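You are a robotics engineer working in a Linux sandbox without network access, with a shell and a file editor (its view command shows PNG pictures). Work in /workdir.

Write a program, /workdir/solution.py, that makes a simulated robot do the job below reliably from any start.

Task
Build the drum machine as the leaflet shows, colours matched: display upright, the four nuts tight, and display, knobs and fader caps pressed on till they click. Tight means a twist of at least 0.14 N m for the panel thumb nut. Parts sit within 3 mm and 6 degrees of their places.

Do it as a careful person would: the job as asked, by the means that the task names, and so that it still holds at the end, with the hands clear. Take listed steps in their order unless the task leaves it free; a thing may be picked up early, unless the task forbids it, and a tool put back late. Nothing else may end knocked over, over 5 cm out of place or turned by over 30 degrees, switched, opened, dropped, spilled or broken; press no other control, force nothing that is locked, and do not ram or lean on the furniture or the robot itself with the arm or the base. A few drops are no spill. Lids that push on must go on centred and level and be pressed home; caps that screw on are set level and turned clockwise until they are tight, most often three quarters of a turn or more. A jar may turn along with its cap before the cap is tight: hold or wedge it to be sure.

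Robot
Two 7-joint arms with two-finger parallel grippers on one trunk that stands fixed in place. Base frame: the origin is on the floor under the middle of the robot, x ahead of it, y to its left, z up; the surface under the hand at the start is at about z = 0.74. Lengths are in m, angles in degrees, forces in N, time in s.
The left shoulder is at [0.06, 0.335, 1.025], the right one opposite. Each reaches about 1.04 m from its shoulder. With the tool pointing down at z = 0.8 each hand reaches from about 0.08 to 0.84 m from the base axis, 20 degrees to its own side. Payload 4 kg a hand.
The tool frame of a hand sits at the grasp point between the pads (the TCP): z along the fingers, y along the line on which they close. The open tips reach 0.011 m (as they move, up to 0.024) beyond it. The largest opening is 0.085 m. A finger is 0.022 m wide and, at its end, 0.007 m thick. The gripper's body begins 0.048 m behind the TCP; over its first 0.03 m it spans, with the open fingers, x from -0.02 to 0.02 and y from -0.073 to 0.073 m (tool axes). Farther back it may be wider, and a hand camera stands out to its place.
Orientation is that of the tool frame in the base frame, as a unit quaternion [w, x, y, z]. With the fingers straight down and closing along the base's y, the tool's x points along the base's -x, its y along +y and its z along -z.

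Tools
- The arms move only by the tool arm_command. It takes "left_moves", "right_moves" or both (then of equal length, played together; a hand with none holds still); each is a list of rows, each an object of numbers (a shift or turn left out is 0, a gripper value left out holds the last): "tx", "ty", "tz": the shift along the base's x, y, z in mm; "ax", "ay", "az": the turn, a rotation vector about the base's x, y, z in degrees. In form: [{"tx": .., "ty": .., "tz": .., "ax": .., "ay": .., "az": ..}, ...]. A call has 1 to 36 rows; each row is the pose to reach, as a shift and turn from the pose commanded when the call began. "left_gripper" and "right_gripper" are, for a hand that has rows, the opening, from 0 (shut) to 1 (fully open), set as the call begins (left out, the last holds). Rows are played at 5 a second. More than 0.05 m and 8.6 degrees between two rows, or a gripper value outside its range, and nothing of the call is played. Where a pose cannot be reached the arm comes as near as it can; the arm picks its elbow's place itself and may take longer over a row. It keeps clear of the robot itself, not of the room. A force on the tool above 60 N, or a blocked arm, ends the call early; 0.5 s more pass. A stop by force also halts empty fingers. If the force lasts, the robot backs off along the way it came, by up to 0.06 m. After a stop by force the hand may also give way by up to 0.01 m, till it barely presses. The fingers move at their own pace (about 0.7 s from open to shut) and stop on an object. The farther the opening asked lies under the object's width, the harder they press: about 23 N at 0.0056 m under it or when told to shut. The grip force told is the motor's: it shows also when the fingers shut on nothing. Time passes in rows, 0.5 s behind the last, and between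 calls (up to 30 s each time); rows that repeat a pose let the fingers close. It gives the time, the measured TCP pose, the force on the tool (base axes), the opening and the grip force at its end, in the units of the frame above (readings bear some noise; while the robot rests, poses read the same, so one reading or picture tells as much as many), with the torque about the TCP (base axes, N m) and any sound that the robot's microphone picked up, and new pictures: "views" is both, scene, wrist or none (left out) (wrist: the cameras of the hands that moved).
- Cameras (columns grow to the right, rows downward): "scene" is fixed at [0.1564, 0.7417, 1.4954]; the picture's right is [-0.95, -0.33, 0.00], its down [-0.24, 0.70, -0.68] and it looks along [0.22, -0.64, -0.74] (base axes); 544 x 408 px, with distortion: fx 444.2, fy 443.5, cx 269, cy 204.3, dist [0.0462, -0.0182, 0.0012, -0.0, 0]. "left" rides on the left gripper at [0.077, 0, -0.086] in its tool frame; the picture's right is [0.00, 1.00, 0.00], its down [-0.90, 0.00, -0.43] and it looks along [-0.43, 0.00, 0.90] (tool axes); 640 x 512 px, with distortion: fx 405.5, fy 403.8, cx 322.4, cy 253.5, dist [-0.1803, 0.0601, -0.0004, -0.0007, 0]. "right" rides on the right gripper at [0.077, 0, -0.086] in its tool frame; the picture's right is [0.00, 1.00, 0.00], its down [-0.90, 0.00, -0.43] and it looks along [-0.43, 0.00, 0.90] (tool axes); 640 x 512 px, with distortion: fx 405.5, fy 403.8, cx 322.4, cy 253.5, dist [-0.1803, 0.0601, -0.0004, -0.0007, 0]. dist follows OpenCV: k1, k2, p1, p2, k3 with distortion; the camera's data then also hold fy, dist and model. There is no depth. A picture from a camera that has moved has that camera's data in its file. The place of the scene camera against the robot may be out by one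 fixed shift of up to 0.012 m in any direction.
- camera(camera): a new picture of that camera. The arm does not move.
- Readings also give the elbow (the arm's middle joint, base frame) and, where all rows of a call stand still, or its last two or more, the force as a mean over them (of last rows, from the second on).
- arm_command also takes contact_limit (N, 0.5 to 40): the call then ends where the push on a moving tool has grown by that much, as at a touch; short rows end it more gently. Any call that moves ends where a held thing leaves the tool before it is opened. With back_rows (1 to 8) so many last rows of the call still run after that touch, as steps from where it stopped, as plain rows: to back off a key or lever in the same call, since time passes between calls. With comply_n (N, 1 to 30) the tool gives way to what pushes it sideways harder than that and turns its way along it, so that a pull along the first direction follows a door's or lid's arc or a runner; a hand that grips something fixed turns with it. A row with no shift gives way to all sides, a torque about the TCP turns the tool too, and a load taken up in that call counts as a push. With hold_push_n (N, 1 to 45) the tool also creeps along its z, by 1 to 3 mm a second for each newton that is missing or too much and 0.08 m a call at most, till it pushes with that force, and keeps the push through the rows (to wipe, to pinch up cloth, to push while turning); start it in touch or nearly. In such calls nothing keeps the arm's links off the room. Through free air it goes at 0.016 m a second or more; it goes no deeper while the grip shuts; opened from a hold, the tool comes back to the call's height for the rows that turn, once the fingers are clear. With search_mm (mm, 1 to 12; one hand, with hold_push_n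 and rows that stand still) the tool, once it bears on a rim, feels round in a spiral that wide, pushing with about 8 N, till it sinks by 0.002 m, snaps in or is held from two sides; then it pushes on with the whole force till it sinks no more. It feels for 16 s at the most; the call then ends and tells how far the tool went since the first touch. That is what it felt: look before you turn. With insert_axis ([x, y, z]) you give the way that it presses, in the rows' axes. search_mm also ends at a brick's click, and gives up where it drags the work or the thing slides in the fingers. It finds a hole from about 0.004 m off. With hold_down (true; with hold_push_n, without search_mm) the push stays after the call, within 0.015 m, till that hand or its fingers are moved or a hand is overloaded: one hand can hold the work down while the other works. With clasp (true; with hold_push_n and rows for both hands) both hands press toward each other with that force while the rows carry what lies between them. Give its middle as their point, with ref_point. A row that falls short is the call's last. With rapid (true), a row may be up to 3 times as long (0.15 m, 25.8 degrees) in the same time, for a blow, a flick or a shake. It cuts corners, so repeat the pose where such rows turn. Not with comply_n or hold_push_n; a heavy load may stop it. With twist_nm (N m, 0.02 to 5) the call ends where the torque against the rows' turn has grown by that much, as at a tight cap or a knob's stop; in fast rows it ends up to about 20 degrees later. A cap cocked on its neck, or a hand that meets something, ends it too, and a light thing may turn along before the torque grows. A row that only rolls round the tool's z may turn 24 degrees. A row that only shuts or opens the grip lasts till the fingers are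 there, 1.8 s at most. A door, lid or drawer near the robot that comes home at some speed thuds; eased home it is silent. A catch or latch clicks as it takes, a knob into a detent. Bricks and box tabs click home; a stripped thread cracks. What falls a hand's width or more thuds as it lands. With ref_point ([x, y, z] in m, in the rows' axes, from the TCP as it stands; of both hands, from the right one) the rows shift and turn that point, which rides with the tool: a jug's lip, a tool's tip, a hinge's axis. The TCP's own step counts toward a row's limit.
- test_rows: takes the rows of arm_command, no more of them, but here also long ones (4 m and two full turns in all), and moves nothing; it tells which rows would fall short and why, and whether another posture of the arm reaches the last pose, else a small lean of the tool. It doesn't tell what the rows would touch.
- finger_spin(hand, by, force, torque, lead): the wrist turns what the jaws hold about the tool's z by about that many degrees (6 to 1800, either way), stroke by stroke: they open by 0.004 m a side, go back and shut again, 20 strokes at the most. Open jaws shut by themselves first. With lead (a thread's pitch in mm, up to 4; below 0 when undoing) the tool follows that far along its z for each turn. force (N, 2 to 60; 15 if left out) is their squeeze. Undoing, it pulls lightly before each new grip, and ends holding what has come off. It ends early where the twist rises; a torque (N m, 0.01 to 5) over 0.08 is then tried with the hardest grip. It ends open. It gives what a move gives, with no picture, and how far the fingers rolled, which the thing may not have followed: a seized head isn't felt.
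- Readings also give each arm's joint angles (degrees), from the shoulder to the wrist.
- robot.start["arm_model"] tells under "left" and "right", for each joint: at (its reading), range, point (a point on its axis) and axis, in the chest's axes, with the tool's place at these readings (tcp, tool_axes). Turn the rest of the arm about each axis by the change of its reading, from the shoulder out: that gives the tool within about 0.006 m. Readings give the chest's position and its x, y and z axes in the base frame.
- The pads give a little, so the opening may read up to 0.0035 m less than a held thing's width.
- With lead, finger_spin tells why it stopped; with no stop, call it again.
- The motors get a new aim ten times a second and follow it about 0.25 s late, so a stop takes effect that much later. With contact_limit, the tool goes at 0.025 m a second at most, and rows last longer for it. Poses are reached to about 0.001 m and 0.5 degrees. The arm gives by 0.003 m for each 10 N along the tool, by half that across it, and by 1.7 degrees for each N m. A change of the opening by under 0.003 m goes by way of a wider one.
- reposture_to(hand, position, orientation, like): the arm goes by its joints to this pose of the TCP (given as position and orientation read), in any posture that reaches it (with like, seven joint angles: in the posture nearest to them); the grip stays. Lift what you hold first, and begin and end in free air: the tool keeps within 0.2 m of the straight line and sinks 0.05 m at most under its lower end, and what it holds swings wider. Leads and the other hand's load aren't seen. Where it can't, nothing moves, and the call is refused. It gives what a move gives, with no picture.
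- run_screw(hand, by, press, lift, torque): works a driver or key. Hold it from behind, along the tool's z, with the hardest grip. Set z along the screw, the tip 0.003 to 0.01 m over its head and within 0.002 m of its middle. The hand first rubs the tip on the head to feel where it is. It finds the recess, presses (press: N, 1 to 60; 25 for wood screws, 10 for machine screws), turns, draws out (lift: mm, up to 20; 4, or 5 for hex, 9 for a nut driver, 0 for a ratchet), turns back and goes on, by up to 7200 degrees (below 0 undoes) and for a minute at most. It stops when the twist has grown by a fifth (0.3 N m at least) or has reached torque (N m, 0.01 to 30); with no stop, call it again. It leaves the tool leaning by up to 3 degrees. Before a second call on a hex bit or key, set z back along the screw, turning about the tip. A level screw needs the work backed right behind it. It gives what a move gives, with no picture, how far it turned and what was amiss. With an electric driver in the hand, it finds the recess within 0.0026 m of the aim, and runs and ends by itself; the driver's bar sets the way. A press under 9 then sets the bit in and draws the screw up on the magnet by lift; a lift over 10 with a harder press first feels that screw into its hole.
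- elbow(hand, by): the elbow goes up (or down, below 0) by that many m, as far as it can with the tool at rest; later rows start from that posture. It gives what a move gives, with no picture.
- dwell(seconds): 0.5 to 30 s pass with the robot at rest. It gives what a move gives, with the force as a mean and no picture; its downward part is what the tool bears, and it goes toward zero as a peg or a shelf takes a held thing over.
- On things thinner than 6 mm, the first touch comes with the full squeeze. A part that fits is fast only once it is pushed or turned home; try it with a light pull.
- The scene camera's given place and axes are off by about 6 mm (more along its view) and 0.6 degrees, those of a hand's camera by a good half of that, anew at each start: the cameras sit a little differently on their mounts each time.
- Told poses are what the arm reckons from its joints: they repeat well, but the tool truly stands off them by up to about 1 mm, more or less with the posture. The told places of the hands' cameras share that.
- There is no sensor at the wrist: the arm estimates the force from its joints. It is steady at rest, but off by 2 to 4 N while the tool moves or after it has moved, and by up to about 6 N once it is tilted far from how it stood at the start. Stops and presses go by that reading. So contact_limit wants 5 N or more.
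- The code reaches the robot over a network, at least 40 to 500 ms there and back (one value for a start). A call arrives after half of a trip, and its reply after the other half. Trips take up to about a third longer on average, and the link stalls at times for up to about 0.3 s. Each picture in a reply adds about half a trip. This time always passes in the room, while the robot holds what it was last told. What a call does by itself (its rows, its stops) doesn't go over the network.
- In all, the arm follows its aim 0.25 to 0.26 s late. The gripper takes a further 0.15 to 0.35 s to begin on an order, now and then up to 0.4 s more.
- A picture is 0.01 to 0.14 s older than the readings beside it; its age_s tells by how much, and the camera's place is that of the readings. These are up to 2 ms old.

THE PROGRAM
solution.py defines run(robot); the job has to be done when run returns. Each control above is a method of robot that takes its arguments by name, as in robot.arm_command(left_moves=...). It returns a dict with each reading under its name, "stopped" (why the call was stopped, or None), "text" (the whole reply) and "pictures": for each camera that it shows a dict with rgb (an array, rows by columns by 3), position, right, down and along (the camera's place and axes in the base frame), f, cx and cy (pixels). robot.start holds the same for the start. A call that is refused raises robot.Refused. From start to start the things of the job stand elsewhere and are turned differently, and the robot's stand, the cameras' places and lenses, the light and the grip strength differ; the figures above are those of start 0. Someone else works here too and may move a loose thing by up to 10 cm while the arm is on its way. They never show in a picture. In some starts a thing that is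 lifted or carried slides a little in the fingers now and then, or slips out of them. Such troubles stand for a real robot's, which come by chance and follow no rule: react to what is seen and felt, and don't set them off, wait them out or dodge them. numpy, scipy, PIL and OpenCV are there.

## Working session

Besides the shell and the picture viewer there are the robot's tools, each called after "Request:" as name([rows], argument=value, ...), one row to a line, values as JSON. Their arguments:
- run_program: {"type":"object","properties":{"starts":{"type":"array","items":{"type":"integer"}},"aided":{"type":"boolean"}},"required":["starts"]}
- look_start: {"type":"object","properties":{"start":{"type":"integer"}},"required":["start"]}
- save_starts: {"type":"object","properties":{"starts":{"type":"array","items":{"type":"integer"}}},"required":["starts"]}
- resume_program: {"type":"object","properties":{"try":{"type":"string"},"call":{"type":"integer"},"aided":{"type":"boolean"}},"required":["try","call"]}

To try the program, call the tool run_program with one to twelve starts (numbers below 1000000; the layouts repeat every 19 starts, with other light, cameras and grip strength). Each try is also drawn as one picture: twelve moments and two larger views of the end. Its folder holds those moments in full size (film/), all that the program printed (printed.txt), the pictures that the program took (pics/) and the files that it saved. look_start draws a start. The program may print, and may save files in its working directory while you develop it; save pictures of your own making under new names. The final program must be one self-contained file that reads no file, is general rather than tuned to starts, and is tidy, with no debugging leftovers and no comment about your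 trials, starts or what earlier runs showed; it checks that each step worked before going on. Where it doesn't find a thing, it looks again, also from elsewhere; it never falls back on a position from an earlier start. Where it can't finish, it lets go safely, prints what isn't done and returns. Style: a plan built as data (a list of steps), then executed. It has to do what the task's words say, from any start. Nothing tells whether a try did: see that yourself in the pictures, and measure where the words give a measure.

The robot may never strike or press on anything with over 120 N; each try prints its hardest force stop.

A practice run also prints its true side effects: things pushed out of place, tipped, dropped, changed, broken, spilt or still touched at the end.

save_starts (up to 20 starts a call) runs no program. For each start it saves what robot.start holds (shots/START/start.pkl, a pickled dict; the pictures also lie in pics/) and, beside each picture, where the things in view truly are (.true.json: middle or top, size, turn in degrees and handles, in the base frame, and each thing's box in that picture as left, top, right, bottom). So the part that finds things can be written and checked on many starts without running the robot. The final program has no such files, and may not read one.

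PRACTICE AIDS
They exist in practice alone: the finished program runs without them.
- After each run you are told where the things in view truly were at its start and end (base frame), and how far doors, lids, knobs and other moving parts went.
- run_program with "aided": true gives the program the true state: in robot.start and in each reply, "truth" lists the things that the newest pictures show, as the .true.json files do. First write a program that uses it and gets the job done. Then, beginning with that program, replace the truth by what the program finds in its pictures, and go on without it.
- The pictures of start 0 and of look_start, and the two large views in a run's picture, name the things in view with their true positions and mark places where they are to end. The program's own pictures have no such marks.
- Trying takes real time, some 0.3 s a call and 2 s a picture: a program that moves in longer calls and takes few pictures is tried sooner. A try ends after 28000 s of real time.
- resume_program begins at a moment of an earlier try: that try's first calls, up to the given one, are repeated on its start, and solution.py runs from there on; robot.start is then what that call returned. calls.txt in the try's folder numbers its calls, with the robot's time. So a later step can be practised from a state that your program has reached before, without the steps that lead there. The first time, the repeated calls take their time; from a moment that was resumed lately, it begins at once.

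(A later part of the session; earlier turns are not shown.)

Request:
run_program(starts=[66,69,67,71,73,74,57,60,65,75,58,63])

```text
start 66: the program ran to its end; ended at 1487 s after 433 calls; force stops 0; side effects: none; picture: runs/026_start66/film.png
truly, at the start (base frame, m): drum machine case middle [0.608, 0.144, 0.769], turned -90.0 degrees; drum circuit board middle [0.629, 0.434, 0.776], turned -90.0 degrees; red drum pad middle [0.404, 0.296, 0.759], turned 24.0 degrees; orange drum pad middle [0.517, 0.574, 0.758], turned 160.0 degrees; yellow drum pad middle [0.426, 0.544, 0.759], turned 129.0 degrees; red drum pad middle [0.397, 0.483, 0.759], turned 146.0 degrees; orange drum pad middle [0.336, 0.327, 0.75], turned 177.0 degrees; yellow drum pad middle [0.348, 0.048, 0.75], turned 69.0 degrees; drum machine panel middle [0.624, -0.146, 0.777], turned -90.0 degrees; tempo display middle [0.398, 0.114, 0.758], turned -171.0 degrees; panel thumb nut middle [0.355, 0.227, 0.746], turned 79.0 degrees; panel thumb nut middle [0.505, 0.435, 0.755], turned -100.0 degrees; panel thumb nut middle [0.417, 0.404, 0.755], turned 180.0 degrees; panel thumb nut middle [0.352, -0.114, 0.746], turned -47.0 degrees; red encoder knob middle [0.467, -0.188, 0.758], turned 38.0 degrees; yellow encoder knob middle [0.467, 0.014, 0.758], turned -172.0 degrees
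truly, at the end (base frame, m): drum machine case middle [0.608, 0.145, 0.769], turned -91.0 degrees; drum circuit board middle [0.609, 0.145, 0.776], turned -91.0 degrees; red drum pad middle [0.604, 0.217, 0.774], turned -1.0 degrees; orange drum pad middle [0.603, 0.173, 0.774], turned 179.0 degrees; yellow drum pad middle [0.602, 0.129, 0.774], turned 89.0 degrees; red drum pad middle [0.56, 0.217, 0.774], turned 88.0 degrees; orange drum pad middle [0.559, 0.173, 0.774], turned 179.0 degrees; yellow drum pad middle [0.559, 0.129, 0.774], turned 89.0 degrees; drum machine panel middle [0.609, 0.145, 0.791], turned -91.0 degrees; tempo display middle [0.654, 0.075, 0.773], turned -91.0 degrees; panel thumb nut middle [0.682, 0.256, 0.784], turned 82.0 degrees; panel thumb nut middle [0.538, 0.258, 0.784], turned -177.0 degrees; panel thumb nut middle [0.679, 0.032, 0.784], turned 109.0 degrees; panel thumb nut middle [0.535, 0.034, 0.784], turned -43.0 degrees; red encoder knob middle [0.656, 0.218, 0.788], turned 85.0 degrees; yellow encoder knob middle [0.656, 0.184, 0.788], turned -154.0 degrees
fit the rear orange pad: the pad is not where it was
The drum machine is built.
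time 1486.8

start 69: the program ran to its end; ended at 1428 s after 431 calls; force stops 0; side effects: none; picture: runs/026_start69/film.png
truly, at the start (base frame, m): drum machine case middle [0.642, 0.155, 0.769], turned -89.0 degrees; drum circuit board middle [0.656, 0.445, 0.776], turned -89.0 degrees; red drum pad middle [0.495, 0.544, 0.759], turned -69.0 degrees; orange drum pad middle [0.442, 0.201, 0.759], turned -143.0 degrees; yellow drum pad middle [0.41, 0.501, 0.756], turned -6.0 degrees; red drum pad middle [0.437, 0.399, 0.759], turned -55.0 degrees; orange drum pad middle [0.41, 0.566, 0.757], turned -56.0 degrees; yellow drum pad middle [0.534, 0.492, 0.759], turned 98.0 degrees; drum machine panel middle [0.665, -0.135, 0.777], turned -89.0 degrees; tempo display middle [0.394, 0.102, 0.749], turned -85.0 degrees; panel thumb nut middle [0.443, -0.07, 0.755], turned -67.0 degrees; panel thumb nut middle [0.38, -0.011, 0.746], turned 145.0 degrees; panel thumb nut middle [0.454, 0.077, 0.755], turned -154.0 degrees; panel thumb nut middle [0.389, 0.253, 0.746], turned 81.0 degrees; red encoder knob middle [0.438, -0.216, 0.758], turned 149.0 degrees; yellow encoder knob middle [0.52, 0.039, 0.758], turned -115.0 degrees
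truly, at the end (base frame, m): drum machine case middle [0.62, 0.155, 0.769], turned -90.0 degrees; drum circuit board middle [0.619, 0.154, 0.776], turned -90.0 degrees; red drum pad middle [0.613, 0.226, 0.774], turned -90.0 degrees; orange drum pad middle [0.614, 0.182, 0.774], turned 180.0 degrees; yellow drum pad middle [0.57, 0.138, 0.774], turned -90.0 degrees; red drum pad middle [0.569, 0.226, 0.774], turned -90.0 degrees; orange drum pad middle [0.569, 0.182, 0.774], turned -180.0 degrees; yellow drum pad middle [0.614, 0.138, 0.774], turned 90.0 degrees; drum machine panel middle [0.62, 0.155, 0.791], turned -90.0 degrees; tempo display middle [0.666, 0.085, 0.772], turned -90.0 degrees; panel thumb nut middle [0.548, 0.043, 0.784], turned -63.0 degrees; panel thumb nut middle [0.548, 0.267, 0.784], turned 175.0 degrees; panel thumb nut middle [0.692, 0.267, 0.784], turned -152.0 degrees; panel thumb nut middle [0.692, 0.043, 0.784], turned 56.0 degrees; red encoder knob middle [0.665, 0.228, 0.788], turned -159.0 degrees; yellow encoder knob middle [0.665, 0.194, 0.788], turned -66.0 degrees
The drum machine is built.
time 1428.1

start 67: the program ran to its end; ended at 2027 s after 575 calls; force stops 0; side effects: none; picture: runs/026_start67/film.png
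truly, at the start (base frame, m): drum machine case middle [0.68, -0.01, 0.769], turned -90.0 degrees; drum circuit board middle [0.7, 0.28, 0.776], turned -90.0 degrees; red drum pad middle [0.522, 0.179, 0.759], turned 115.0 degrees; orange drum pad middle [0.533, 0.115, 0.759], turned 111.0 degrees; yellow drum pad middle [0.452, 0.342, 0.756], turned -164.0 degrees; red drum pad middle [0.578, 0.356, 0.759], turned -4.0 degrees; orange drum pad middle [0.475, 0.275, 0.759], turned 91.0 degrees; yellow drum pad middle [0.479, 0.07, 0.759], turned -96.0 degrees; drum machine panel middle [0.697, -0.3, 0.777], turned -90.0 degrees; tempo display middle [0.453, 0.177, 0.754], turned 168.0 degrees; panel thumb nut middle [0.793, 0.059, 0.755], turned -114.0 degrees; panel thumb nut middle [0.804, 0.014, 0.749], turned -112.0 degrees; panel thumb nut middle [0.444, -0.229, 0.746], turned 175.0 degrees; panel thumb nut middle [0.47, 0.02, 0.755], turned -115.0 degrees; red encoder knob middle [0.472, -0.352, 0.758], turned 59.0 degrees; yellow encoder knob middle [0.521, -0.15, 0.758], turned 50.0 degrees
truly, at the end (base frame, m): drum machine case middle [0.638, -0.01, 0.769], turned -91.0 degrees; drum circuit board middle [0.638, -0.01, 0.776], turned -91.0 degrees; red drum pad middle [0.589, 0.063, 0.774], turned 89.0 degrees; orange drum pad middle [0.633, 0.018, 0.774], turned 89.0 degrees; yellow drum pad middle [0.588, -0.025, 0.774], turned 179.0 degrees; red drum pad middle [0.633, 0.062, 0.774], turned -1.0 degrees; orange drum pad middle [0.589, 0.019, 0.774], turned 89.0 degrees; yellow drum pad middle [0.632, -0.026, 0.774], turned -91.0 degrees; drum machine panel middle [0.638, -0.01, 0.791], turned -91.0 degrees; tempo display middle [0.683, -0.08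, 0.772], turned -91.0 degrees; panel thumb nut middle [0.711, 0.101, 0.784], turned -147.0 degrees; panel thumb nut middle [0.708, -0.123, 0.784], turned -122.0 degrees; panel thumb nut middle [0.567, 0.102, 0.784], turned 132.0 degrees; panel thumb nut middle [0.564, -0.122, 0.784], turned -135.0 degrees; red encoder knob middle [0.685, 0.063, 0.788], turned 98.0 degrees; yellow encoder knob middle [0.685, 0.029, 0.788], turned 97.0 degrees
fit the board: what the hand held has slipped out
fit the panel: what the hand held has slipped out
The drum machine is built.
time 2027.0

start 71: the program ran to its end; ended at 1567 s after 468 calls; force stops 0; side effects: none; picture: runs/026_start71/film.png
truly, at the start (base frame, m): drum machine case middle [0.53, 0.09, 0.769], turned -90.0 degrees; drum circuit board middle [0.55, 0.38, 0.776], turned -90.0 degrees; red drum pad middle [0.338, 0.268, 0.759], turned -141.0 degrees; orange drum pad middle [0.308, 0.462, 0.757], turned 167.0 degrees; yellow drum pad middle [0.28, 0.377, 0.75], turned 93.0 degrees; red drum pad middle [0.405, 0.268, 0.759], turned 165.0 degrees; orange drum pad middle [0.425, 0.484, 0.759], turned -120.0 degrees; yellow drum pad middle [0.318, 0.079, 0.759], turned -164.0 degrees; drum machine panel middle [0.547, -0.2, 0.777], turned -90.0 degrees; tempo display middle [0.334, 0.384, 0.758], turned 75.0 degrees; panel thumb nut middle [0.305, 0.317, 0.748], turned 124.0 degrees; panel thumb nut middle [0.377, 0.374, 0.755], turned -39.0 degrees; panel thumb nut middle [0.306, 0.196, 0.749], turned 56.0 degrees; panel thumb nut middle [0.286, -0.197, 0.746], turned -57.0 degrees; red encoder knob middle [0.324, 0.008, 0.758], turned -126.0 degrees; yellow encoder knob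 middle [0.42, 0.153, 0.758], turned 80.0 degrees
truly, at the end (base frame, m): drum machine case middle [0.531, 0.091, 0.769], turned -90.0 degrees; drum circuit board middle [0.532, 0.092, 0.776], turned -90.0 degrees; red drum pad middle [0.526, 0.163, 0.774], turned 179.0 degrees; orange drum pad middle [0.482, 0.119, 0.774], turned 90.0 degrees; yellow drum pad middle [0.482, 0.076, 0.774], turned 0.0 degrees; red drum pad middle [0.482, 0.164, 0.774], turned 180.0 degrees; orange drum pad middle [0.526, 0.119, 0.774], turned 180.0 degrees; yellow drum pad middle [0.526, 0.075, 0.774], turned -90.0 degrees; drum machine panel middle [0.532, 0.092, 0.791], turned -90.0 degrees; tempo display middle [0.578, 0.023, 0.772], turned -91.0 degrees; panel thumb nut middle [0.603, 0.203, 0.784], turned 66.0 degrees; panel thumb nut middle [0.603, -0.021, 0.784], turned -106.0 degrees; panel thumb nut middle [0.459, 0.203, 0.784], turned -67.0 degrees; panel thumb nut middle [0.459, -0.021, 0.784], turned -45.0 degrees; red encoder knob middle [0.578, 0.166, 0.788], turned -95.0 degrees; yellow encoder knob middle [0.578, 0.132, 0.788], turned 55.0 degrees
fit the front orange pad: what the hand held has slipped out
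The drum machine is built.
time 1567.1

start 73: the program ran to its end; ended at 1369 s after 408 calls; force stops 0; side effects: none; picture: runs/026_start73/film.png
truly, at the start (base frame, m): drum machine case middle [0.541, -0.006, 0.769], turned -90.0 degrees; drum circuit board middle [0.563, 0.283, 0.776], turned -90.0 degrees; red drum pad middle [0.421, 0.038, 0.759], turned -103.0 degrees; orange drum pad middle [0.34, 0.339, 0.759], turned 154.0 degrees; yellow drum pad middle [0.318, 0.026, 0.757], turned -147.0 degrees; red drum pad middle [0.426, 0.208, 0.759], turned 137.0 degrees; orange drum pad middle [0.364, 0.472, 0.75], turned -66.0 degrees; yellow drum pad middle [0.433, 0.368, 0.759], turned -20.0 degrees; drum machine panel middle [0.556, -0.297, 0.777], turned -90.0 degrees; tempo display middle [0.289, 0.248, 0.749], turned 136.0 degrees; panel thumb nut middle [0.653, -0.106, 0.755], turned -38.0 degrees; panel thumb nut middle [0.332, -0.275, 0.755], turned -104.0 degrees; panel thumb nut middle [0.453, 0.157, 0.755], turned -8.0 degrees; panel thumb nut middle [0.425, 0.101, 0.755], turned -151.0 degrees; red encoder knob middle [0.292, -0.242, 0.749], turned -35.0 degrees; yellow encoder knob middle [0.43, -0.331, 0.758], turned 27.0 degrees
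truly, at the end (base frame, m): drum machine case middle [0.541, -0.008, 0.769], turned -91.0 degrees; drum circuit board middle [0.542, -0.008, 0.776], turned -91.0 degrees; red drum pad middle [0.536, 0.064, 0.774], turned -91.0 degrees; orange drum pad middle [0.492, 0.02, 0.774], turned 89.0 degrees; yellow drum pad middle [0.492, -0.023, 0.774], turned -1.0 degrees; red drum pad middle [0.492, 0.064, 0.774], turned 180.0 degrees; orange drum pad middle [0.536, 0.02, 0.774], turned 179.0 degrees; yellow drum pad middle [0.536, -0.024, 0.774], turned -1.0 degrees; drum machine panel middle [0.542, -0.008, 0.791], turned -91.0 degrees; tempo display middle [0.587, -0.077, 0.772], turned -91.0 degrees; panel thumb nut middle [0.612, -0.12, 0.784], turned -75.0 degrees; panel thumb nut middle [0.468, -0.119, 0.784], turned -129.0 degrees; panel thumb nut middle [0.47, 0.105, 0.784], turned -52.0 degrees; panel thumb nut middle [0.614, 0.104, 0.784], turned -143.0 degrees; red encoder knob middle [0.589, 0.066, 0.788], turned 21.0 degrees; yellow encoder knob middle [0.588, 0.032, 0.788], turned 58.0 degrees
The drum machine is built.
time 1368.5

start 74: the program ran to its end; ended at 1614 s after 494 calls; force stops 0; side effects: none; picture: runs/026_start74/film.png
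truly, at the start (base frame, m): drum machine case middle [0.53, 0.09, 0.769], turned -90.0 degrees; drum circuit board middle [0.55, 0.38, 0.776], turned -90.0 degrees; red drum pad middle [0.349, 0.489, 0.759], turned 147.0 degrees; orange drum pad middle [0.413, 0.447, 0.759], turned 105.0 degrees; yellow drum pad middle [0.402, 0.138, 0.759], turned -138.0 degrees; red drum pad middle [0.331, 0.392, 0.759], turned -75.0 degrees; orange drum pad middle [0.289, 0.459, 0.75], turned 124.0 degrees; yellow drum pad middle [0.302, 0.138, 0.756], turned -51.0 degrees; drum machine panel middle [0.547, -0.2, 0.777], turned -90.0 degrees; tempo display middle [0.411, 0.521, 0.756], turned 107.0 degrees; panel thumb nut middle [0.299, 0.242, 0.746], turned -37.0 degrees; panel thumb nut middle [0.369, -0.174, 0.755], turned 46.0 degrees; panel thumb nut middle [0.357, -0.04, 0.755], turned -51.0 degrees; panel thumb nut middle [0.303, 0.194, 0.749], turned -153.0 degrees; red encoder knob middle [0.285, -0.042, 0.749], turned -50.0 degrees; yellow encoder knob middle [0.333, 0.05, 0.758], turned 43.0 degrees
truly, at the end (base frame, m): drum machine case middle [0.531, 0.09, 0.769], turned -89.0 degrees; drum circuit board middle [0.531, 0.089, 0.776], turned -89.0 degrees; red drum pad middle [0.524, 0.161, 0.774], turned 91.0 degrees; orange drum pad middle [0.524, 0.118, 0.774], turned 91.0 degrees; yellow drum pad middle [0.525, 0.073, 0.774], turned -179.0 degrees; red drum pad middle [0.48, 0.161, 0.774], turned -89.0 degrees; orange drum pad middle [0.481, 0.117, 0.774], turned 91.0 degrees; yellow drum pad middle [0.481, 0.073, 0.774], turned -89.0 degrees; drum machine panel middle [0.531, 0.09, 0.791], turned -89.0 degrees; tempo display middle [0.577, 0.021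, 0.772], turned -89.0 degrees; panel thumb nut middle [0.602, 0.203, 0.784], turned -40.0 degrees; panel thumb nut middle [0.604, -0.021, 0.784], turned 8.0 degrees; panel thumb nut middle [0.46, -0.023, 0.784], turned 110.0 degrees; red encoder knob middle [0.576, 0.164, 0.788], turned 5.0 degrees; yellow encoder knob middle [0.576, 0.13, 0.788], turned 100.0 degrees; green encoder knob middle [0.576, 0.096, 0.788], turned 62.0 degrees
fit the rear red pad: what the hand held has slipped out
fit the front right nut: what the hand held has slipped out
The drum machine is built.
time 1613.6

start 57: the program ran to its end; ended at 1474 s after 439 calls; force stops 0; side effects: none; picture: runs/026_start57/film.png
truly, at the start (base frame, m): drum machine case middle [0.53, 0.04, 0.769], turned -90.0 degrees; drum circuit board middle [0.55, 0.33, 0.776], turned -90.0 degrees; red drum pad middle [0.305, 0.448, 0.757], turned 159.0 degrees; orange drum pad middle [0.427, 0.221, 0.759], turned -16.0 degrees; yellow drum pad middle [0.431, 0.428, 0.759], turned 123.0 degrees; red drum pad middle [0.396, 0.153, 0.759], turned -38.0 degrees; orange drum pad middle [0.358, 0.288, 0.759], turned 57.0 degrees; yellow drum pad middle [0.303, 0.034, 0.756], turned -179.0 degrees; drum machine panel middle [0.547, -0.25, 0.777], turned -90.0 degrees; tempo display middle [0.322, 0.084, 0.758], turned -174.0 degrees; panel thumb nut middle [0.41, 0.053, 0.755], turned -147.0 degrees; panel thumb nut middle [0.657, 0.084, 0.749], turned -89.0 degrees; panel thumb nut middle [0.416, -0.091, 0.755], turned -123.0 degrees; panel thumb nut middle [0.281, -0.159, 0.746], turned 68.0 degrees; red encoder knob middle [0.343, -0.055, 0.758], turned 15.0 degrees; yellow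 encoder knob middle [0.395, -0.158, 0.758], turned 6.0 degrees
truly, at the end (base frame, m): drum machine case middle [0.53, 0.041, 0.769], turned -90.0 degrees; drum circuit board middle [0.53, 0.042, 0.776], turned -90.0 degrees; red drum pad middle [0.48, 0.114, 0.774], turned 180.0 degrees; orange drum pad middle [0.524, 0.07, 0.774], turned 0.0 degrees; yellow drum pad middle [0.524, 0.026, 0.774], turned 90.0 degrees; red drum pad middle [0.524, 0.114, 0.774], turned 0.0 degrees; orange drum pad middle [0.48, 0.07, 0.774], turned -1.0 degrees; yellow drum pad middle [0.48, 0.026, 0.774], turned 90.0 degrees; drum machine panel middle [0.53, 0.042, 0.791], turned -90.0 degrees; tempo display middle [0.576, -0.027, 0.772], turned -90.0 degrees; panel thumb nut middle [0.458, 0.153, 0.784], turned -171.0 degrees; panel thumb nut middle [0.602, -0.071, 0.784], turned -20.0 degrees; panel thumb nut middle [0.602, 0.153, 0.784], turned -141.0 degrees; panel thumb nut middle [0.458, -0.071, 0.784], turned 54.0 degrees; red encoder knob middle [0.576, 0.116, 0.788], turned 54.0 degrees; yellow encoder knob middle [0.576, 0.082, 0.788], turned 48.0 degrees
The drum machine is built.
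time 1473.6

start 60: the program ran to its end; ended at 1484 s after 451 calls; force stops 0; side effects: none; picture: runs/026_start60/film.png
truly, at the start (base frame, m): drum machine case middle [0.62, 0.004, 0.769], turned -95.0 degrees; drum circuit board middle [0.6, 0.28, 0.776], turned -90.0 degrees; red drum pad middle [0.419, 0.4, 0.759], turned -143.0 degrees; orange drum pad middle [0.345, 0.221, 0.755], turned 16.0 degrees; yellow drum pad middle [0.416, 0.128, 0.759], turned -7.0 degrees; red drum pad middle [0.395, -0.05, 0.759], turned -9.0 degrees; orange drum pad middle [0.437, 0.345, 0.759], turned -27.0 degrees; yellow drum pad middle [0.381, 0.299, 0.759], turned 5.0 degrees; drum machine panel middle [0.597, -0.3, 0.777], turned -90.0 degrees; tempo display middle [0.341, 0.108, 0.751], turned -79.0 degrees; panel thumb nut middle [0.343, 0.167, 0.746], turned 70.0 degrees; panel thumb nut middle [0.33, -0.084, 0.746], turned 32.0 degrees; panel thumb nut middle [0.339, 0.067, 0.746], turned 157.0 degrees; panel thumb nut middle [0.456, -0.055, 0.755], turned -75.0 degrees; red encoder knob middle [0.493, -0.146, 0.758], turned -170.0 degrees; yellow encoder knob middle [0.474, 0.048, 0.758], turned 116.0 degrees
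truly, at the end (base frame, m): drum machine case middle [0.619, 0.002, 0.769], turned -96.0 degrees; drum circuit board middle [0.62, 0.002, 0.776], turned -96.0 degrees; red drum pad middle [0.577, 0.078, 0.774], turned 174.0 degrees; orange drum pad middle [0.573, 0.034, 0.774], turned -6.0 degrees; yellow drum pad middle [0.613, -0.014, 0.774], turned -6.0 degrees; red drum pad middle [0.621, 0.074, 0.774], turned -6.0 degrees; orange drum pad middle [0.617, 0.03, 0.774], turned -96.0 degrees; yellow drum pad middle [0.569, -0.01, 0.774], turned -6.0 degrees; drum machine panel middle [0.62, 0.002, 0.791], turned -96.0 degrees; tempo display middle [0.659, -0.071, 0.772], turned -96.0 degrees; red encoder knob middle [0.673, 0.071, 0.788], turned -94.0 degrees; yellow encoder knob middle [0.67, 0.037, 0.788], turned 141.0 degrees; green encoder knob middle [0.666, 0.003, 0.788], turned -64.0 degrees
The drum machine is built.
time 1483.9

start 65: the program ran to its end; ended at 1728 s after 443 calls; force stops 0; side effects: none; picture: runs/026_start65/film.png
truly, at the start (base frame, m): drum machine case middle [0.591, 0.126, 0.769], turned 88.0 degrees; drum circuit board middle [0.6, 0.43, 0.776], turned -90.0 degrees; red drum pad middle [0.357, 0.317, 0.757], turned 101.0 degrees; orange drum pad middle [0.336, 0.466, 0.75], turned -173.0 degrees; yellow drum pad middle [0.359, 0.396, 0.758], turned -91.0 degrees; red drum pad middle [0.372, 0.239, 0.759], turned 141.0 degrees; orange drum pad middle [0.439, 0.524, 0.759], turned 110.0 degrees; yellow drum pad middle [0.388, 0.172, 0.759], turned -10.0 degrees; drum machine panel middle [0.597, -0.15, 0.777], turned -90.0 degrees; tempo display middle [0.452, 0.145, 0.758], turned 72.0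 degrees; panel thumb nut middle [0.489, 0.422, 0.755], turned -32.0 degrees; panel thumb nut middle [0.407, 0.391, 0.755], turned 20.0 degrees; panel thumb nut middle [0.4, 0.087, 0.755], turned -149.0 degrees; panel thumb nut middle [0.334, -0.101, 0.746], turned -65.0 degrees; red encoder knob middle [0.439, 0.016, 0.758], turned 150.0 degrees; yellow encoder knob middle [0.403, -0.264, 0.758], turned 97.0 degrees
truly, at the end (base frame, m): drum machine case middle [0.591, 0.128, 0.769], turned 88.0 degrees; drum circuit board middle [0.591, 0.128, 0.776], turned 88.0 degrees; red drum pad middle [0.639, 0.055, 0.774], turned 88.0 degrees; orange drum pad middle [0.641, 0.099, 0.774], turned 178.0 degrees; yellow drum pad middle [0.642, 0.143, 0.774], turned -92.0 degrees; red drum pad middle [0.595, 0.056, 0.774], turned 179.0 degrees; orange drum pad middle [0.597, 0.1, 0.774], turned -2.0 degrees; yellow drum pad middle [0.598, 0.144, 0.774], turned -2.0 degrees; drum machine panel middle [0.591, 0.128, 0.791], turned 88.0 degrees; tempo display middle [0.547, 0.199, 0.772], turned 88.0 degrees; panel thumb nut middle [0.666, 0.238, 0.784], turned -63.0 degrees; panel thumb nut middle [0.523, 0.242, 0.784], turned -31.0 degrees; panel thumb nut middle [0.66, 0.014, 0.784], turned 142.0 degrees; panel thumb nut middle [0.516, 0.018, 0.784], turned -131.0 degrees; red encoder knob middle [0.543, 0.056, 0.788], turned 154.0 degrees; yellow encoder knob middle [0.544, 0.09, 0.788], turned 133.0 degrees
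The drum machine is built.
time 1727.7

start 75: the program ran to its end; ended at 1690 s after 477 calls; force stops 0; side effects: none; picture: runs/026_start75/film.png
truly, at the start (base frame, m): drum machine case middle [0.633, 0.038, 0.769], turned -90.0 degrees; drum circuit board middle [0.654, 0.328, 0.776], turned -90.0 degrees; red drum pad middle [0.504, 0.435, 0.759], turned -117.0 degrees; orange drum pad middle [0.464, 0.215, 0.759], turned -67.0 degrees; yellow drum pad middle [0.41, -0.022, 0.757], turned 146.0 degrees; red drum pad middle [0.441, 0.161, 0.759], turned 179.0 degrees; orange drum pad middle [0.441, 0.471, 0.757], turned 178.0 degrees; yellow drum pad middle [0.404, 0.297, 0.755], turned 10.0 degrees; drum machine panel middle [0.649, -0.252, 0.777], turned -90.0 degrees; tempo display middle [0.419, 0.098, 0.758], turned -61.0 degrees; panel thumb nut middle [0.513, 0.082, 0.755], turned -173.0 degrees; panel thumb nut middle [0.379, -0.09, 0.746], turned -142.0 degrees; panel thumb nut middle [0.525, 0.291, 0.755], turned 50.0 degrees; panel thumb nut middle [0.465, -0.27, 0.755], turned -129.0 degrees; red encoder knob middle [0.521, -0.331, 0.758], turned 30.0 degrees; yellow encoder knob middle [0.462, -0.098, 0.758], turned 114.0 degrees
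truly, at the end (base frame, m): drum machine case middle [0.632, 0.039, 0.769], turned -91.0 degrees; drum circuit board middle [0.632, 0.039, 0.776], turned -90.0 degrees; red drum pad middle [0.627, 0.112, 0.774], turned 180.0 degrees; orange drum pad middle [0.626, 0.068, 0.774], turned -90.0 degrees; yellow drum pad middle [0.626, 0.023, 0.774], turned -90.0 degrees; red drum pad middle [0.583, 0.112, 0.774], turned 180.0 degrees; orange drum pad middle [0.582, 0.068, 0.774], turned 180.0 degrees; yellow drum pad middle [0.582, 0.024, 0.774], turned -1.0 degrees; drum machine panel middle [0.632, 0.04, 0.791], turned -91.0 degrees; tempo display middle [0.678, -0.03, 0.772], turned -91.0 degrees; panel thumb nut middle [0.703, -0.074, 0.784], turned 133.0 degrees; panel thumb nut middle [0.706, 0.15, 0.784], turned -144.0 degrees; panel thumb nut middle [0.562, 0.152, 0.784], turned -9.0 degrees; panel thumb nut middle [0.559, -0.072, 0.784], turned -123.0 degrees; red encoder knob middle [0.679, 0.113, 0.788], turned 63.0 degrees; yellow encoder knob middle [0.679, 0.079, 0.788], turned 159.0 degrees
The drum machine is built.
time 1689.7

start 58: the program ran to its end; ended at 1845 s after 598 calls; force stops 0; side effects: none; picture: runs/026_start58/film.png
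truly, at the start (base frame, m): drum machine case middle [0.48, -0.06, 0.769], turned -90.0 degrees; drum circuit board middle [0.5, 0.23, 0.776], turned -90.0 degrees; red drum pad middle [0.283, 0.348, 0.759], turned 1.0 degrees; orange drum pad middle [0.354, 0.024, 0.759], turned 155.0 degrees; yellow drum pad middle [0.276, -0.072, 0.759], turned 139.0 degrees; red drum pad middle [0.24, -0.009, 0.75], turned 74.0 degrees; orange drum pad middle [0.307, 0.205, 0.759], turned 157.0 degrees; yellow drum pad middle [0.255, 0.042, 0.756], turned -159.0 degrees; drum machine panel middle [0.497, -0.35, 0.777], turned -90.0 degrees; tempo display middle [0.245, 0.097, 0.751], turned 91.0 degrees; panel thumb nut middle [0.377, 0.15, 0.755], turned -21.0 degrees; panel thumb nut middle [0.339, -0.116, 0.755], turned -42.0 degrees; panel thumb nut middle [0.255, 0.188, 0.748], turned 16.0 degrees; panel thumb nut middle [0.608, -0.081, 0.749], turned 93.0 degrees; red encoder knob middle [0.229, -0.247, 0.749], turned -49.0 degrees; yellow encoder knob middle [0.378, -0.471, 0.758], turned -174.0 degrees
truly, at the end (base frame, m): drum machine case middle [0.482, -0.061, 0.769], turned -90.0 degrees; drum circuit board middle [0.483, -0.061, 0.776], turned -90.0 degrees; red drum pad middle [0.433, 0.011, 0.774], turned 0.0 degrees; orange drum pad middle [0.477, -0.033, 0.774], turned -180.0 degrees; yellow drum pad middle [0.433, -0.077, 0.774], turned -179.0 degrees; red drum pad middle [0.477, 0.011, 0.774], turned 90.0 degrees; orange drum pad middle [0.433, -0.034, 0.774], turned 90.0 degrees; yellow drum pad middle [0.477, -0.078, 0.774], turned -90.0 degrees; drum machine panel middle [0.483, -0.061, 0.791], turned -90.0 degrees; tempo display middle [0.529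, -0.13, 0.772], turned -90.0 degrees; panel thumb nut middle [0.554, 0.051, 0.784], turned -80.0 degrees; panel thumb nut middle [0.41, 0.051, 0.784], turned -30.0 degrees; panel thumb nut middle [0.411, -0.173, 0.784], turned -62.0 degrees; panel thumb nut middle [0.555, -0.173, 0.784], turned -97.0 degrees; red encoder knob middle [0.529, 0.013, 0.788], turned 0.0 degrees; yellow encoder knob middle [0.529, -0.021, 0.788], turned -119.0 degrees
fit the front left nut: what the hand held has slipped out
fit the rear right nut: what the hand held has slipped out
fit the rear right nut: what the hand held has slipped out
The drum machine is built.
time 1845.2

start 63: the program ran to its end; ended at 1585 s after 480 calls; force stops 0; side effects: none; picture: runs/026_start63/film.png
truly, at the start (base frame, m): drum machine case middle [0.48, -0.01, 0.769], turned -90.0 degrees; drum circuit board middle [0.5, 0.28, 0.776], turned -90.0 degrees; red drum pad middle [0.281, 0.136, 0.759], turned -74.0 degrees; orange drum pad middle [0.234, 0.273, 0.75], turned -94.0 degrees; yellow drum pad middle [0.302, 0.4, 0.759], turned 173.0 degrees; red drum pad middle [0.31, 0.197, 0.759], turned -87.0 degrees; orange drum pad middle [0.25, 0.404, 0.755], turned -82.0 degrees; yellow drum pad middle [0.258, 0.02, 0.757], turned -56.0 degrees; drum machine panel middle [0.497, -0.3, 0.777], turned -90.0 degrees; tempo display middle [0.366, 0.194, 0.758], turned -150.0 degrees; panel thumb nut middle [0.252, 0.332, 0.749], turned 89.0 degrees; panel thumb nut middle [0.22, -0.327, 0.746], turned 36.0 degrees; panel thumb nut middle [0.37, -0.054, 0.755], turned -94.0 degrees; panel thumb nut middle [0.245, -0.07, 0.746], turned 143.0 degrees; red encoder knob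 middle [0.268, -0.212, 0.758], turned 145.0 degrees; yellow encoder knob middle [0.311, -0.27, 0.758], turned 57.0 degrees
truly, at the end (base frame, m): drum machine case middle [0.48, -0.01, 0.769], turned -91.0 degrees; drum circuit board middle [0.479, -0.01, 0.776], turned -91.0 degrees; red drum pad middle [0.431, 0.063, 0.774], turned -91.0 degrees; orange drum pad middle [0.43, 0.019, 0.774], turned -91.0 degrees; yellow drum pad middle [0.429, -0.025, 0.774], turned 89.0 degrees; red drum pad middle [0.474, 0.062, 0.774], turned -91.0 degrees; orange drum pad middle [0.474, 0.018, 0.774], turned 179.0 degrees; yellow drum pad middle [0.473, -0.026, 0.774], turned 179.0 degrees; drum machine panel middle [0.48, -0.01, 0.791], turned -91.0 degrees; tempo display middle [0.524, -0.08, 0.772], turned -91.0 degrees; panel thumb nut middle [0.55, -0.123, 0.784], turned 171.0 degrees; panel thumb nut middle [0.406, -0.121, 0.784], turned 42.0 degrees; panel thumb nut middle [0.41, 0.103, 0.784], turned -139.0 degrees; panel thumb nut middle [0.554, 0.101, 0.784], turned 86.0 degrees; red encoder knob middle [0.527, 0.063, 0.788], turned 177.0 degrees; yellow encoder knob middle [0.526, 0.029, 0.788], turned 82.0 degrees
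The drum machine is built.
time 1584.7
```

```bash
cd /workdir/dev; cat ends.py; python3 ends.py 026; cd ..; for d in runs/026_start*; do echo "$d snaps $(grep -c 'heard: snap' $d/log.txt) twist-stops $(grep 'finger_sp' $d/log.txt | grep -c 'twist') spins $(grep -c finger_sp $d/log.txt) pressed $(grep -c pressed $d/log.txt) setbacks $(grep -c SETBACK $d/log.txt) refused $(grep -c REFUSED $d/log.txt) notseated $(grep -c 'not look' $d/log.txt) $(tail -1 $d/log.txt)"; done
```

```text
import sys,glob,os,cv2,numpy as np
ims=[]
for r in sorted(glob.glob(f'/workdir/runs/{sys.argv[1]}_*'),key=lambda r:int(r.split('start')[1])):
    fs=sorted(glob.glob(r+'/pics/*.png'),key=lambda f:int(os.path.basename(f).split('_')[0]))
    im=cv2.imread(fs[-1]); cv2.putText(im,r.split('_')[-1],(5,25),0,.8,(255,0,255),2); ims.append(im)
while len(ims)%3: ims.append(np.zeros_like(ims[0]))
cv2.imwrite('/workdir/view/a.png',np.vstack([np.hstack(ims[i:i+3]) for i in range(0,len(ims),3)]))
runs/026_start57 snaps 8 twist-stops 4 spins 4 pressed 0 setbacks 0 refused 0 notseated 0 [1474 #439] END cpu 38
runs/026_start58 snaps 8 twist-stops 4 spins 4 pressed 0 setbacks 3 refused 1 notseated 2 [1845 #598] END cpu 79
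runs/026_start60 snaps 8 twist-stops 4 spins 4 pressed 0 setbacks 0 refused 0 notseated 1 [1484 #451] END cpu 39
runs/026_start63 snaps 8 twist-stops 4 spins 5 pressed 0 setbacks 0 refused 0 notseated 1 [1585 #480] END cpu 38
runs/026_start65 snaps 8 twist-stops 4 spins 7 pressed 0 setbacks 0 refused 0 notseated 0 [1728 #443] END cpu 35
runs/026_start66 snaps 8 twist-stops 4 spins 5 pressed 0 setbacks 1 refused 0 notseated 1 [1487 #433] END cpu 37
runs/026_start67 snaps 8 twist-stops 4 spins 4 pressed 0 setbacks 2 refused 0 notseated 1 [2027 #575] END cpu 49
runs/026_start69 snaps 8 twist-stops 4 spins 4 pressed 0 setbacks 0 refused 0 notseated 1 [1428 #431] END cpu 33
runs/026_start71 snaps 8 twist-stops 4 spins 4 pressed 0 setbacks 1 refused 0 notseated 1 [1567 #468] END cpu 45
runs/026_start73 snaps 8 twist-stops 4 spins 5 pressed 0 setbacks 0 refused 0 notseated 2 [1368 #408] END cpu 34
runs/026_start74 snaps 8 twist-stops 4 spins 4 pressed 0 setbacks 2 refused 0 notseated 0 [1614 #494] END cpu 41
runs/026_start75 snaps 8 twist-stops 4 spins 5 pressed 0 setbacks 0 refused 0 notseated 0 [1690 #477] END cpu 43
```

View /workdir/view/a.png

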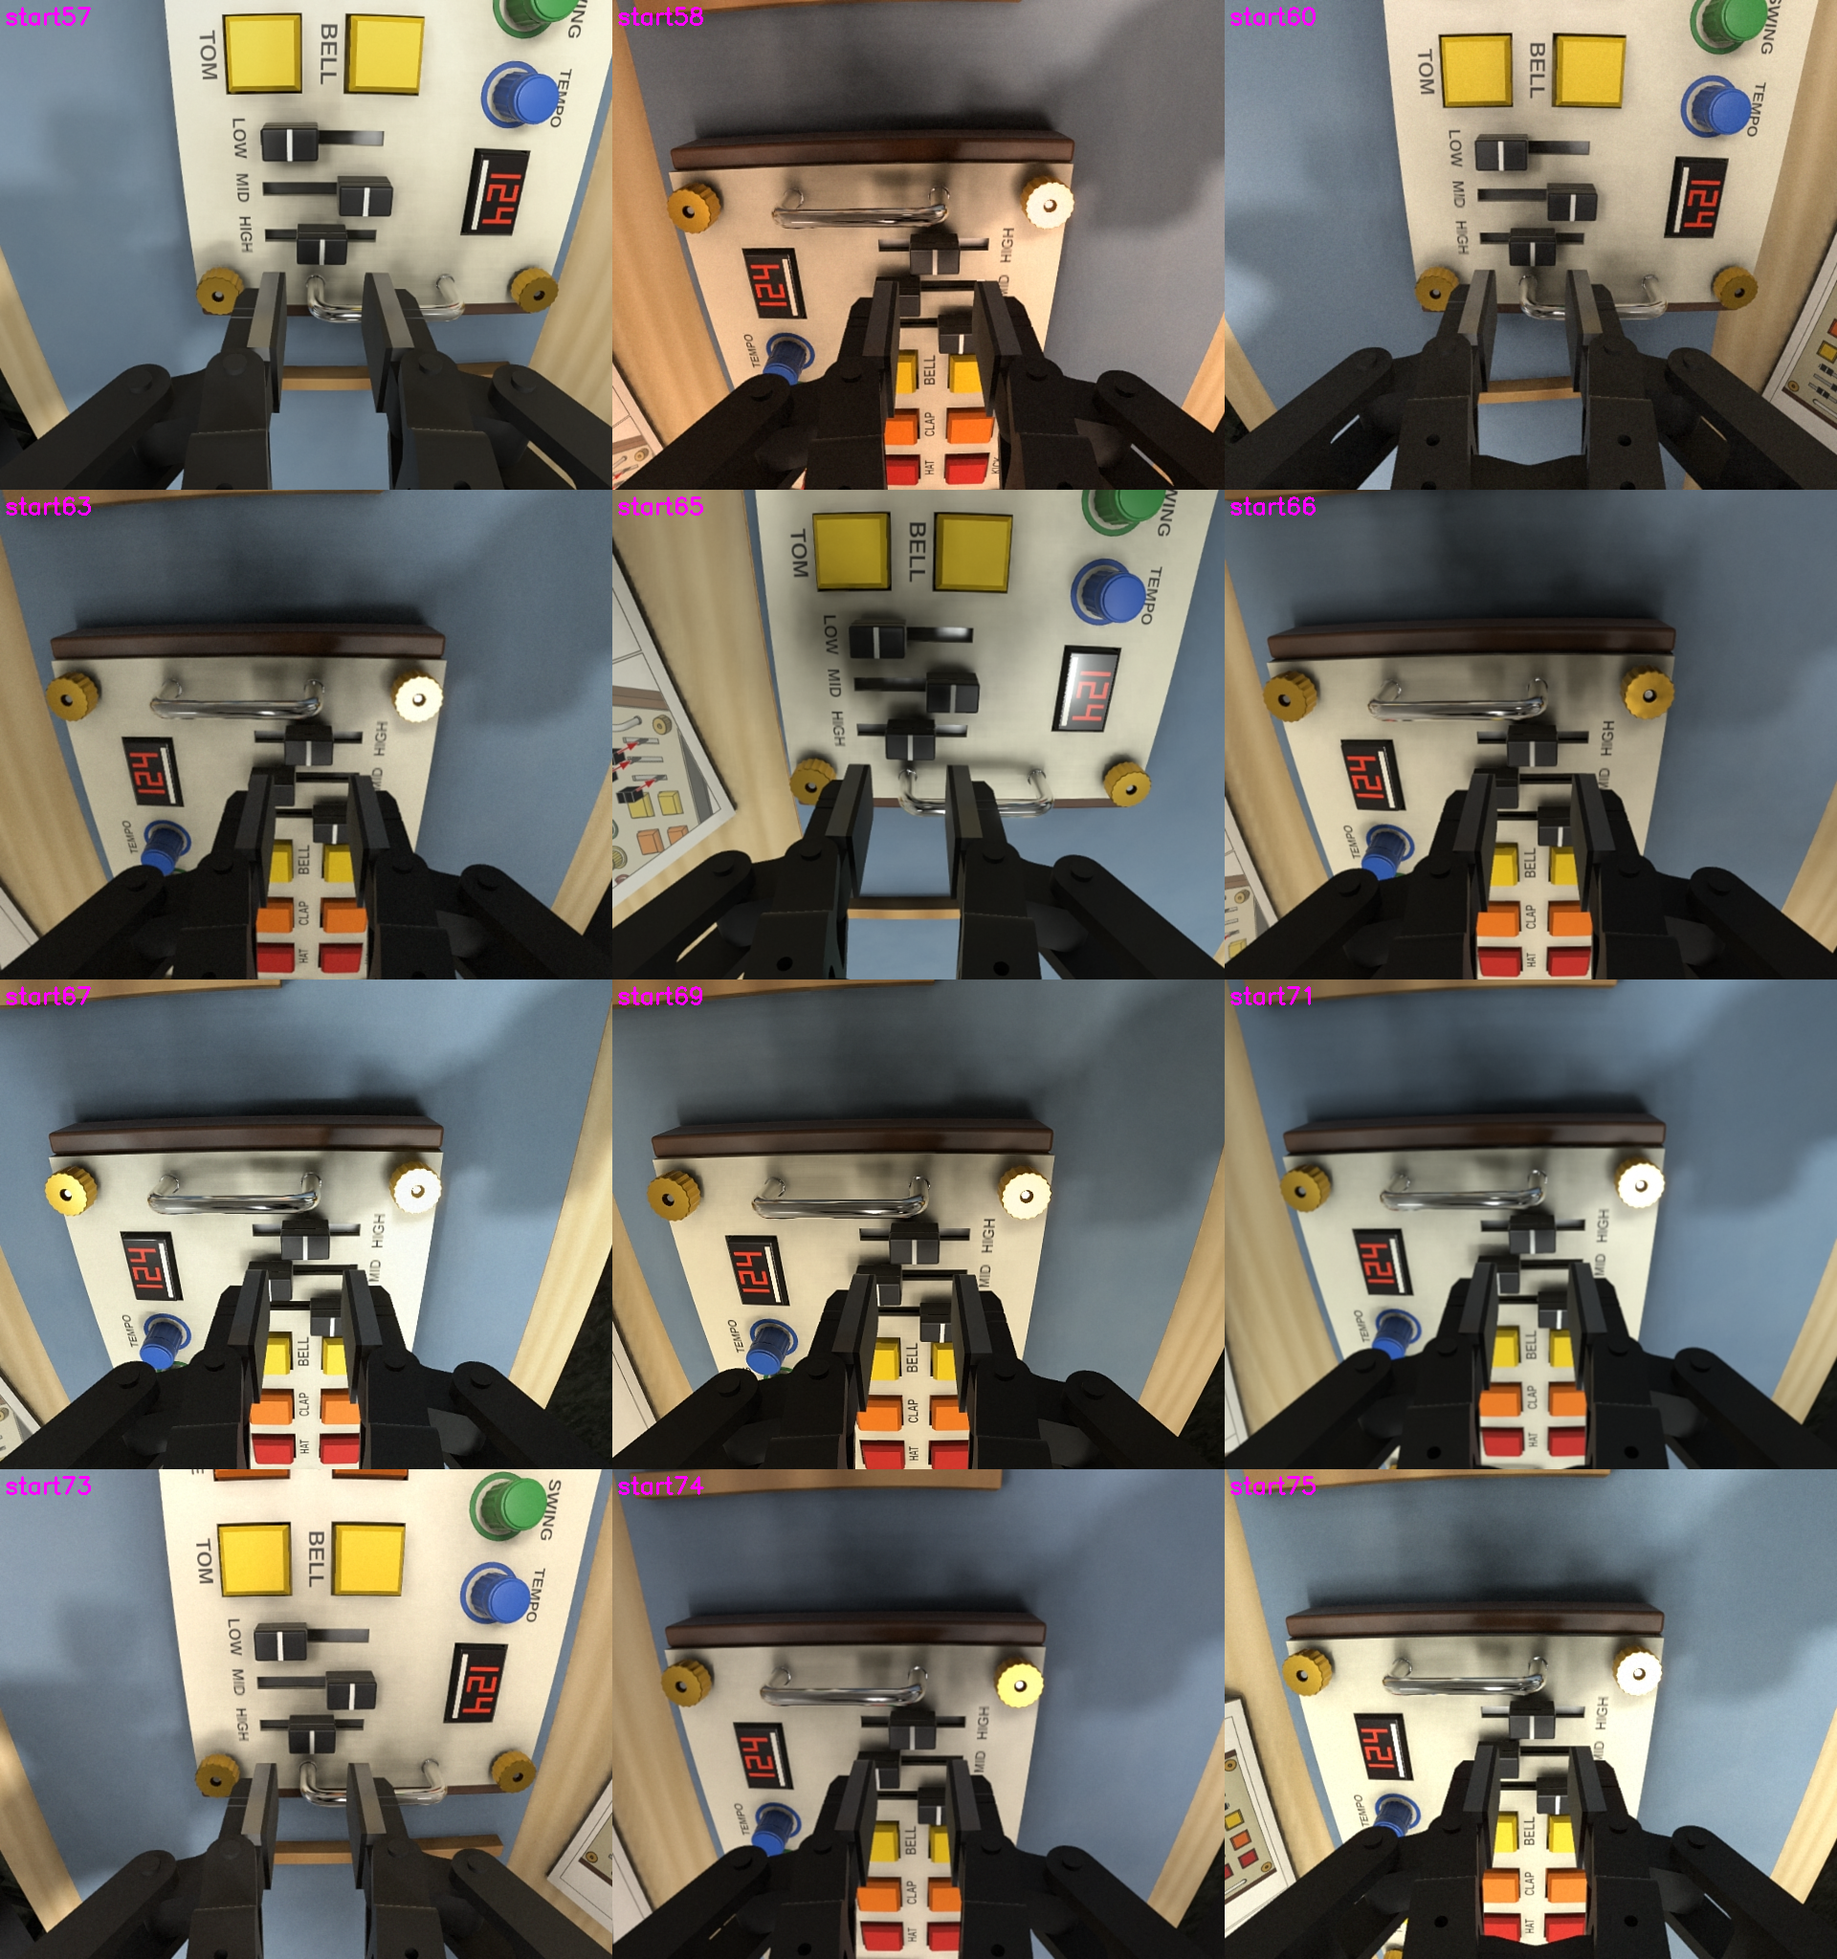

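```bash
cd /workdir; ls runs/026_start60/film | tail -4; awk '/STEP fit the board/,/STEP fit the rear red/' runs/026_start67/log.txt | cut -c1-190; awk '/STEP fit the panel/,/STEP fit the rear left/' runs/026_start67/log.txt | cut -c1-190; for s in 66 69; do awk '/STEP fit the panel/,/STEP fit the rear left/' runs/026_start$s/log.txt | cut -c1-190; done
```

```text
08_941s.png
09_1139s.png
10_1334s.png
11_1484s.png
[266 #71] STEP fit the board
[266 #71]   plan  board [699, 280, 776] t0: left seat cost0.9 w0.057/0.065 lean0
[273 #73]     reposture right  [298.4, -579.6, 1030.4] F [-0.3, -0.2, 1.7] w 0.0851 []
[289 #77]     measure>deck s0.64 [-0.9, -1.5, -0.2] hd0.9 t0.0
[294 #78]     confirm>deck s0.74 [-0.0, 0.3, 0.1] hd0.0 t0.3
[299 #80]     grasped w0.0568
[303 #82]     arm_comma left  [631.3, -4.9, 836.6] F [1.4, -0.6, -1.0] w 0.0 ['stopped in row 12: the held thing left the tool']
[303 #82] !! SETBACK what the hand held has slipped out
[317 #87]     measure>deck s0.09 [0.1, -0.5, -1.3] hd0.1 t2.0
[372 #100]     measure>deck s0.75 [-0.0, -0.2, 0.2] hd0.0 t0.1
[372 #100]     measure>deck s0.70 [0.0, 0.3, -0.1] hd0.0 t0.0
[372 #100]   plan  board [660, 116, 797] t8: left seat cost0.2 w0.057/0.065 lean8
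[382 #103]     measure>deck s0.69 [-0.2, -0.5, 0.2] hd-0.1 t0.0
[388 #104]     confirm>deck s0.74 [-0.0, -0.1, 0.4] hd0.0 t0.1
[394 #106]     grasped w0.0568
[398 #108]     in hand [-0.0, 0.2, 0.1] hd0.1 t0.1
[399 #109]     in hand [-0.0, 0.2, 0.1] hd0.1 t0.2
[402 #110]     lowered True [-0.3, 0.0, 0.6] hd0.2 t0.2 F[0.9, -0.9, -1.0]
[416 #115]     measure>deck s0.75 [-0.1, 0.6, 1.0] hd-0.1 t0.1
[416 #115]     measure>deck s0.73 [0.1, 0.0, -0.2] hd0.0 t0.0
[416 #115] STEP fit the rear red pad
[695 #215] STEP fit the panel
[695 #215]   plan  panel [696, -301, 776] t0: none
[703 #217]     seen 2v at [572, -214, 758]: 2.00 e0.80 yellow knob [572, -214, 758] t1 | 1.64 e0.88 yellow knob [572, -214, 756] t179
[703 #217]   plan  panel [696, -301, 776] t0: none
[703 #217]   removal yellow knob [572, -214, 758] t0: [508.0, -42.0, 749.2] hd0.0 t0.0
[709 #218]     confirm s0.79 [-0.3, 0.4, 0.0] hd4.1 t0.0
[713 #220]     grasped w0.0181
[723 #225]   plan  panel [696, -301, 776] t0: none
[723 #225]   plan  panel [696, -301, 776] t0: right seat cost0.5 w0.016/0.024 lean0
[733 #228]     measure>deck s0.74 [0.8, -0.8, 0.5] hd0.0 t0.0
[738 #229]     confirm>deck s0.86 [0.7, 1.9, 0.5] hd0.0 t0.3
[743 #231]     grasped w0.0156
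[747 #233]     arm_comma right  [636.0, -33.3, 835.8] F [-1.3, 1.6, 3.0] w 0.0 ['stopped in row 10: the held thing left the tool']
[747 #233] !! SETBACK what the hand held has slipped out
[761 #238]     measure>deck s0.17 [-1.4, -0.2, 2.0] hd-0.5 t1.0
[785 #244]     reposture right  [298.7, -580.2, 1030.2] F [1.3, -0.5, 1.6] w 0.0847 []
[820 #252]     measure>deck s0.91 [-0.0, 0.1, 0.2] hd-0.0 t0.2
[820 #252]     measure>deck s0.89 [-0.6, 1.0, 0.3] hd-0.1 t0.0
[820 #252]   plan  panel [656, -102, 804] t2: none
[820 #252]   plan  panel [656, -102, 804] t2: right seat cost0.2 w0.016/0.024 lean2
[830 #255]     measure>deck s0.80 [0.4, -1.0, -0.4] hd-0.0 t0.0
[837 #256]     confirm>deck s0.87 [0.4, -0.2, -0.1] hd-0.0 t0.1
[841 #258]     grasped w0.0152
[845 #260]     in hand [0.3, -0.1, 0.2] hd-0.4 t0.2
[847 #261]     in hand [0.3, -0.1, 0.2] hd-0.4 t0.2
[849 #262]     lowered True [-0.1, 0.4, 11.2] hd0.1 t0.2 F[1.0, -1.0, 0.9]
[864 #267]     measure>deck s0.85 [-0.2, 0.2, 0.6] hd-0.2 t0.2
[864 #267]     measure>deck s0.75 [0.0, -0.1, -0.2] hd0.0 t0.0
[864 #267] STEP fit the rear left nut
[553 #165] STEP fit the panel
[553 #165]   plan  panel [624, -148, 777] t0: none
[553 #165]   plan  panel [624, -148, 777] t0: left seat cost1.9 w0.016/0.024 lean5
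[563 #168]     measure>deck s0.78 [0.7, -0.1, 0.1] hd0.1 t0.0
[573 #170]     confirm>deck s0.91 [-1.7, -0.7, -0.0] hd-0.2 t0.1
[578 #172]     grasped w0.015
[583 #174]     in hand [-0.1, -0.4, -0.6] hd0.1 t0.1
[584 #175]     in hand [-0.0, -0.4, -0.5] hd0.0 t0.1
[586 #176]     lowered True [-0.5, 0.7, 12.4] hd0.2 t0.1 F[-0.4, -0.3, -0.2]
[602 #181]     measure>deck s0.92 [-0.4, 0.2, 0.5] hd0.2 t0.1
[602 #181]     measure>deck s0.81 [-0.2, -0.1, -0.3] hd0.0 t0.0
[602 #181] STEP fit the rear left nut
[426 #135] STEP fit the panel
[426 #135]   plan  panel [665, -134, 776] t0: none
[434 #137]     seen 2v at [538, -148, 758]: 1.96 e0.84  fader cap [539, -149, 756] t0 | 1.74 e0.82  fader cap [539, -149, 756] t180
[434 #137]   plan  panel [665, -134, 776] t0: none
[444 #139]     reposture left  [299.1, 580.5, 1029.5] F [0.1, 0.1, 0.0] w 0.0851 []
[452 #141]     seen 2v at [532, -217, 758]: 1.82 e0.74  fader cap [531, -218, 756] t1 | 1.61 e0.75  fader cap [531, -217, 756] t179
[452 #141]   plan  panel [665, -134, 776] t0: none
[452 #141]   removal  fader cap [539, -149, 756] t0: [464.0, -22.0, 749.2] hd90.0 t0.0
[456 #142]     confirm s0.84 [0.3, 1.3, -0.0] hd-0.2 t0.0
[460 #144]     grasped w0.0201
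[470 #149]   plan  panel [665, -134, 776] t0: none
[470 #149]   removal  fader cap [531, -218, 756] t0: [492.0, -110.0, 749.2] hd120.0 t0.0
[473 #150]     confirm s0.87 [0.0, -0.2, -0.0] hd-0.7 t0.0
[478 #152]     grasped w0.0205
[487 #157]   plan  panel [665, -134, 776] t0: none
[487 #157]   plan  panel [665, -134, 776] t0: right seat cost2.8 w0.016/0.024 lean10
[497 #160]     measure>deck s0.80 [-0.7, -1.5, -0.3] hd-0.1 t0.0
[504 #161]     confirm>deck s0.93 [0.3, 0.1, 0.1] hd-0.0 t0.0
[508 #163]     grasped w0.0152
[513 #165]     in hand [0.2, 0.4, -0.1] hd-0.1 t0.1
[514 #166]     in hand [0.2, 0.4, -0.1] hd-0.1 t0.1
[516 #167]     lowered True [-0.5, -0.3, 12.8] hd0.3 t0.2 F[-2.0, -1.7, 1.1]
[531 #172]     measure>deck s0.93 [-0.4, 0.4, 0.6] hd0.1 t0.1
[531 #172]     measure>deck s0.82 [0.0, 0.2, -0.2] hd-0.0 t0.0
[531 #172] STEP fit the rear left nut
```

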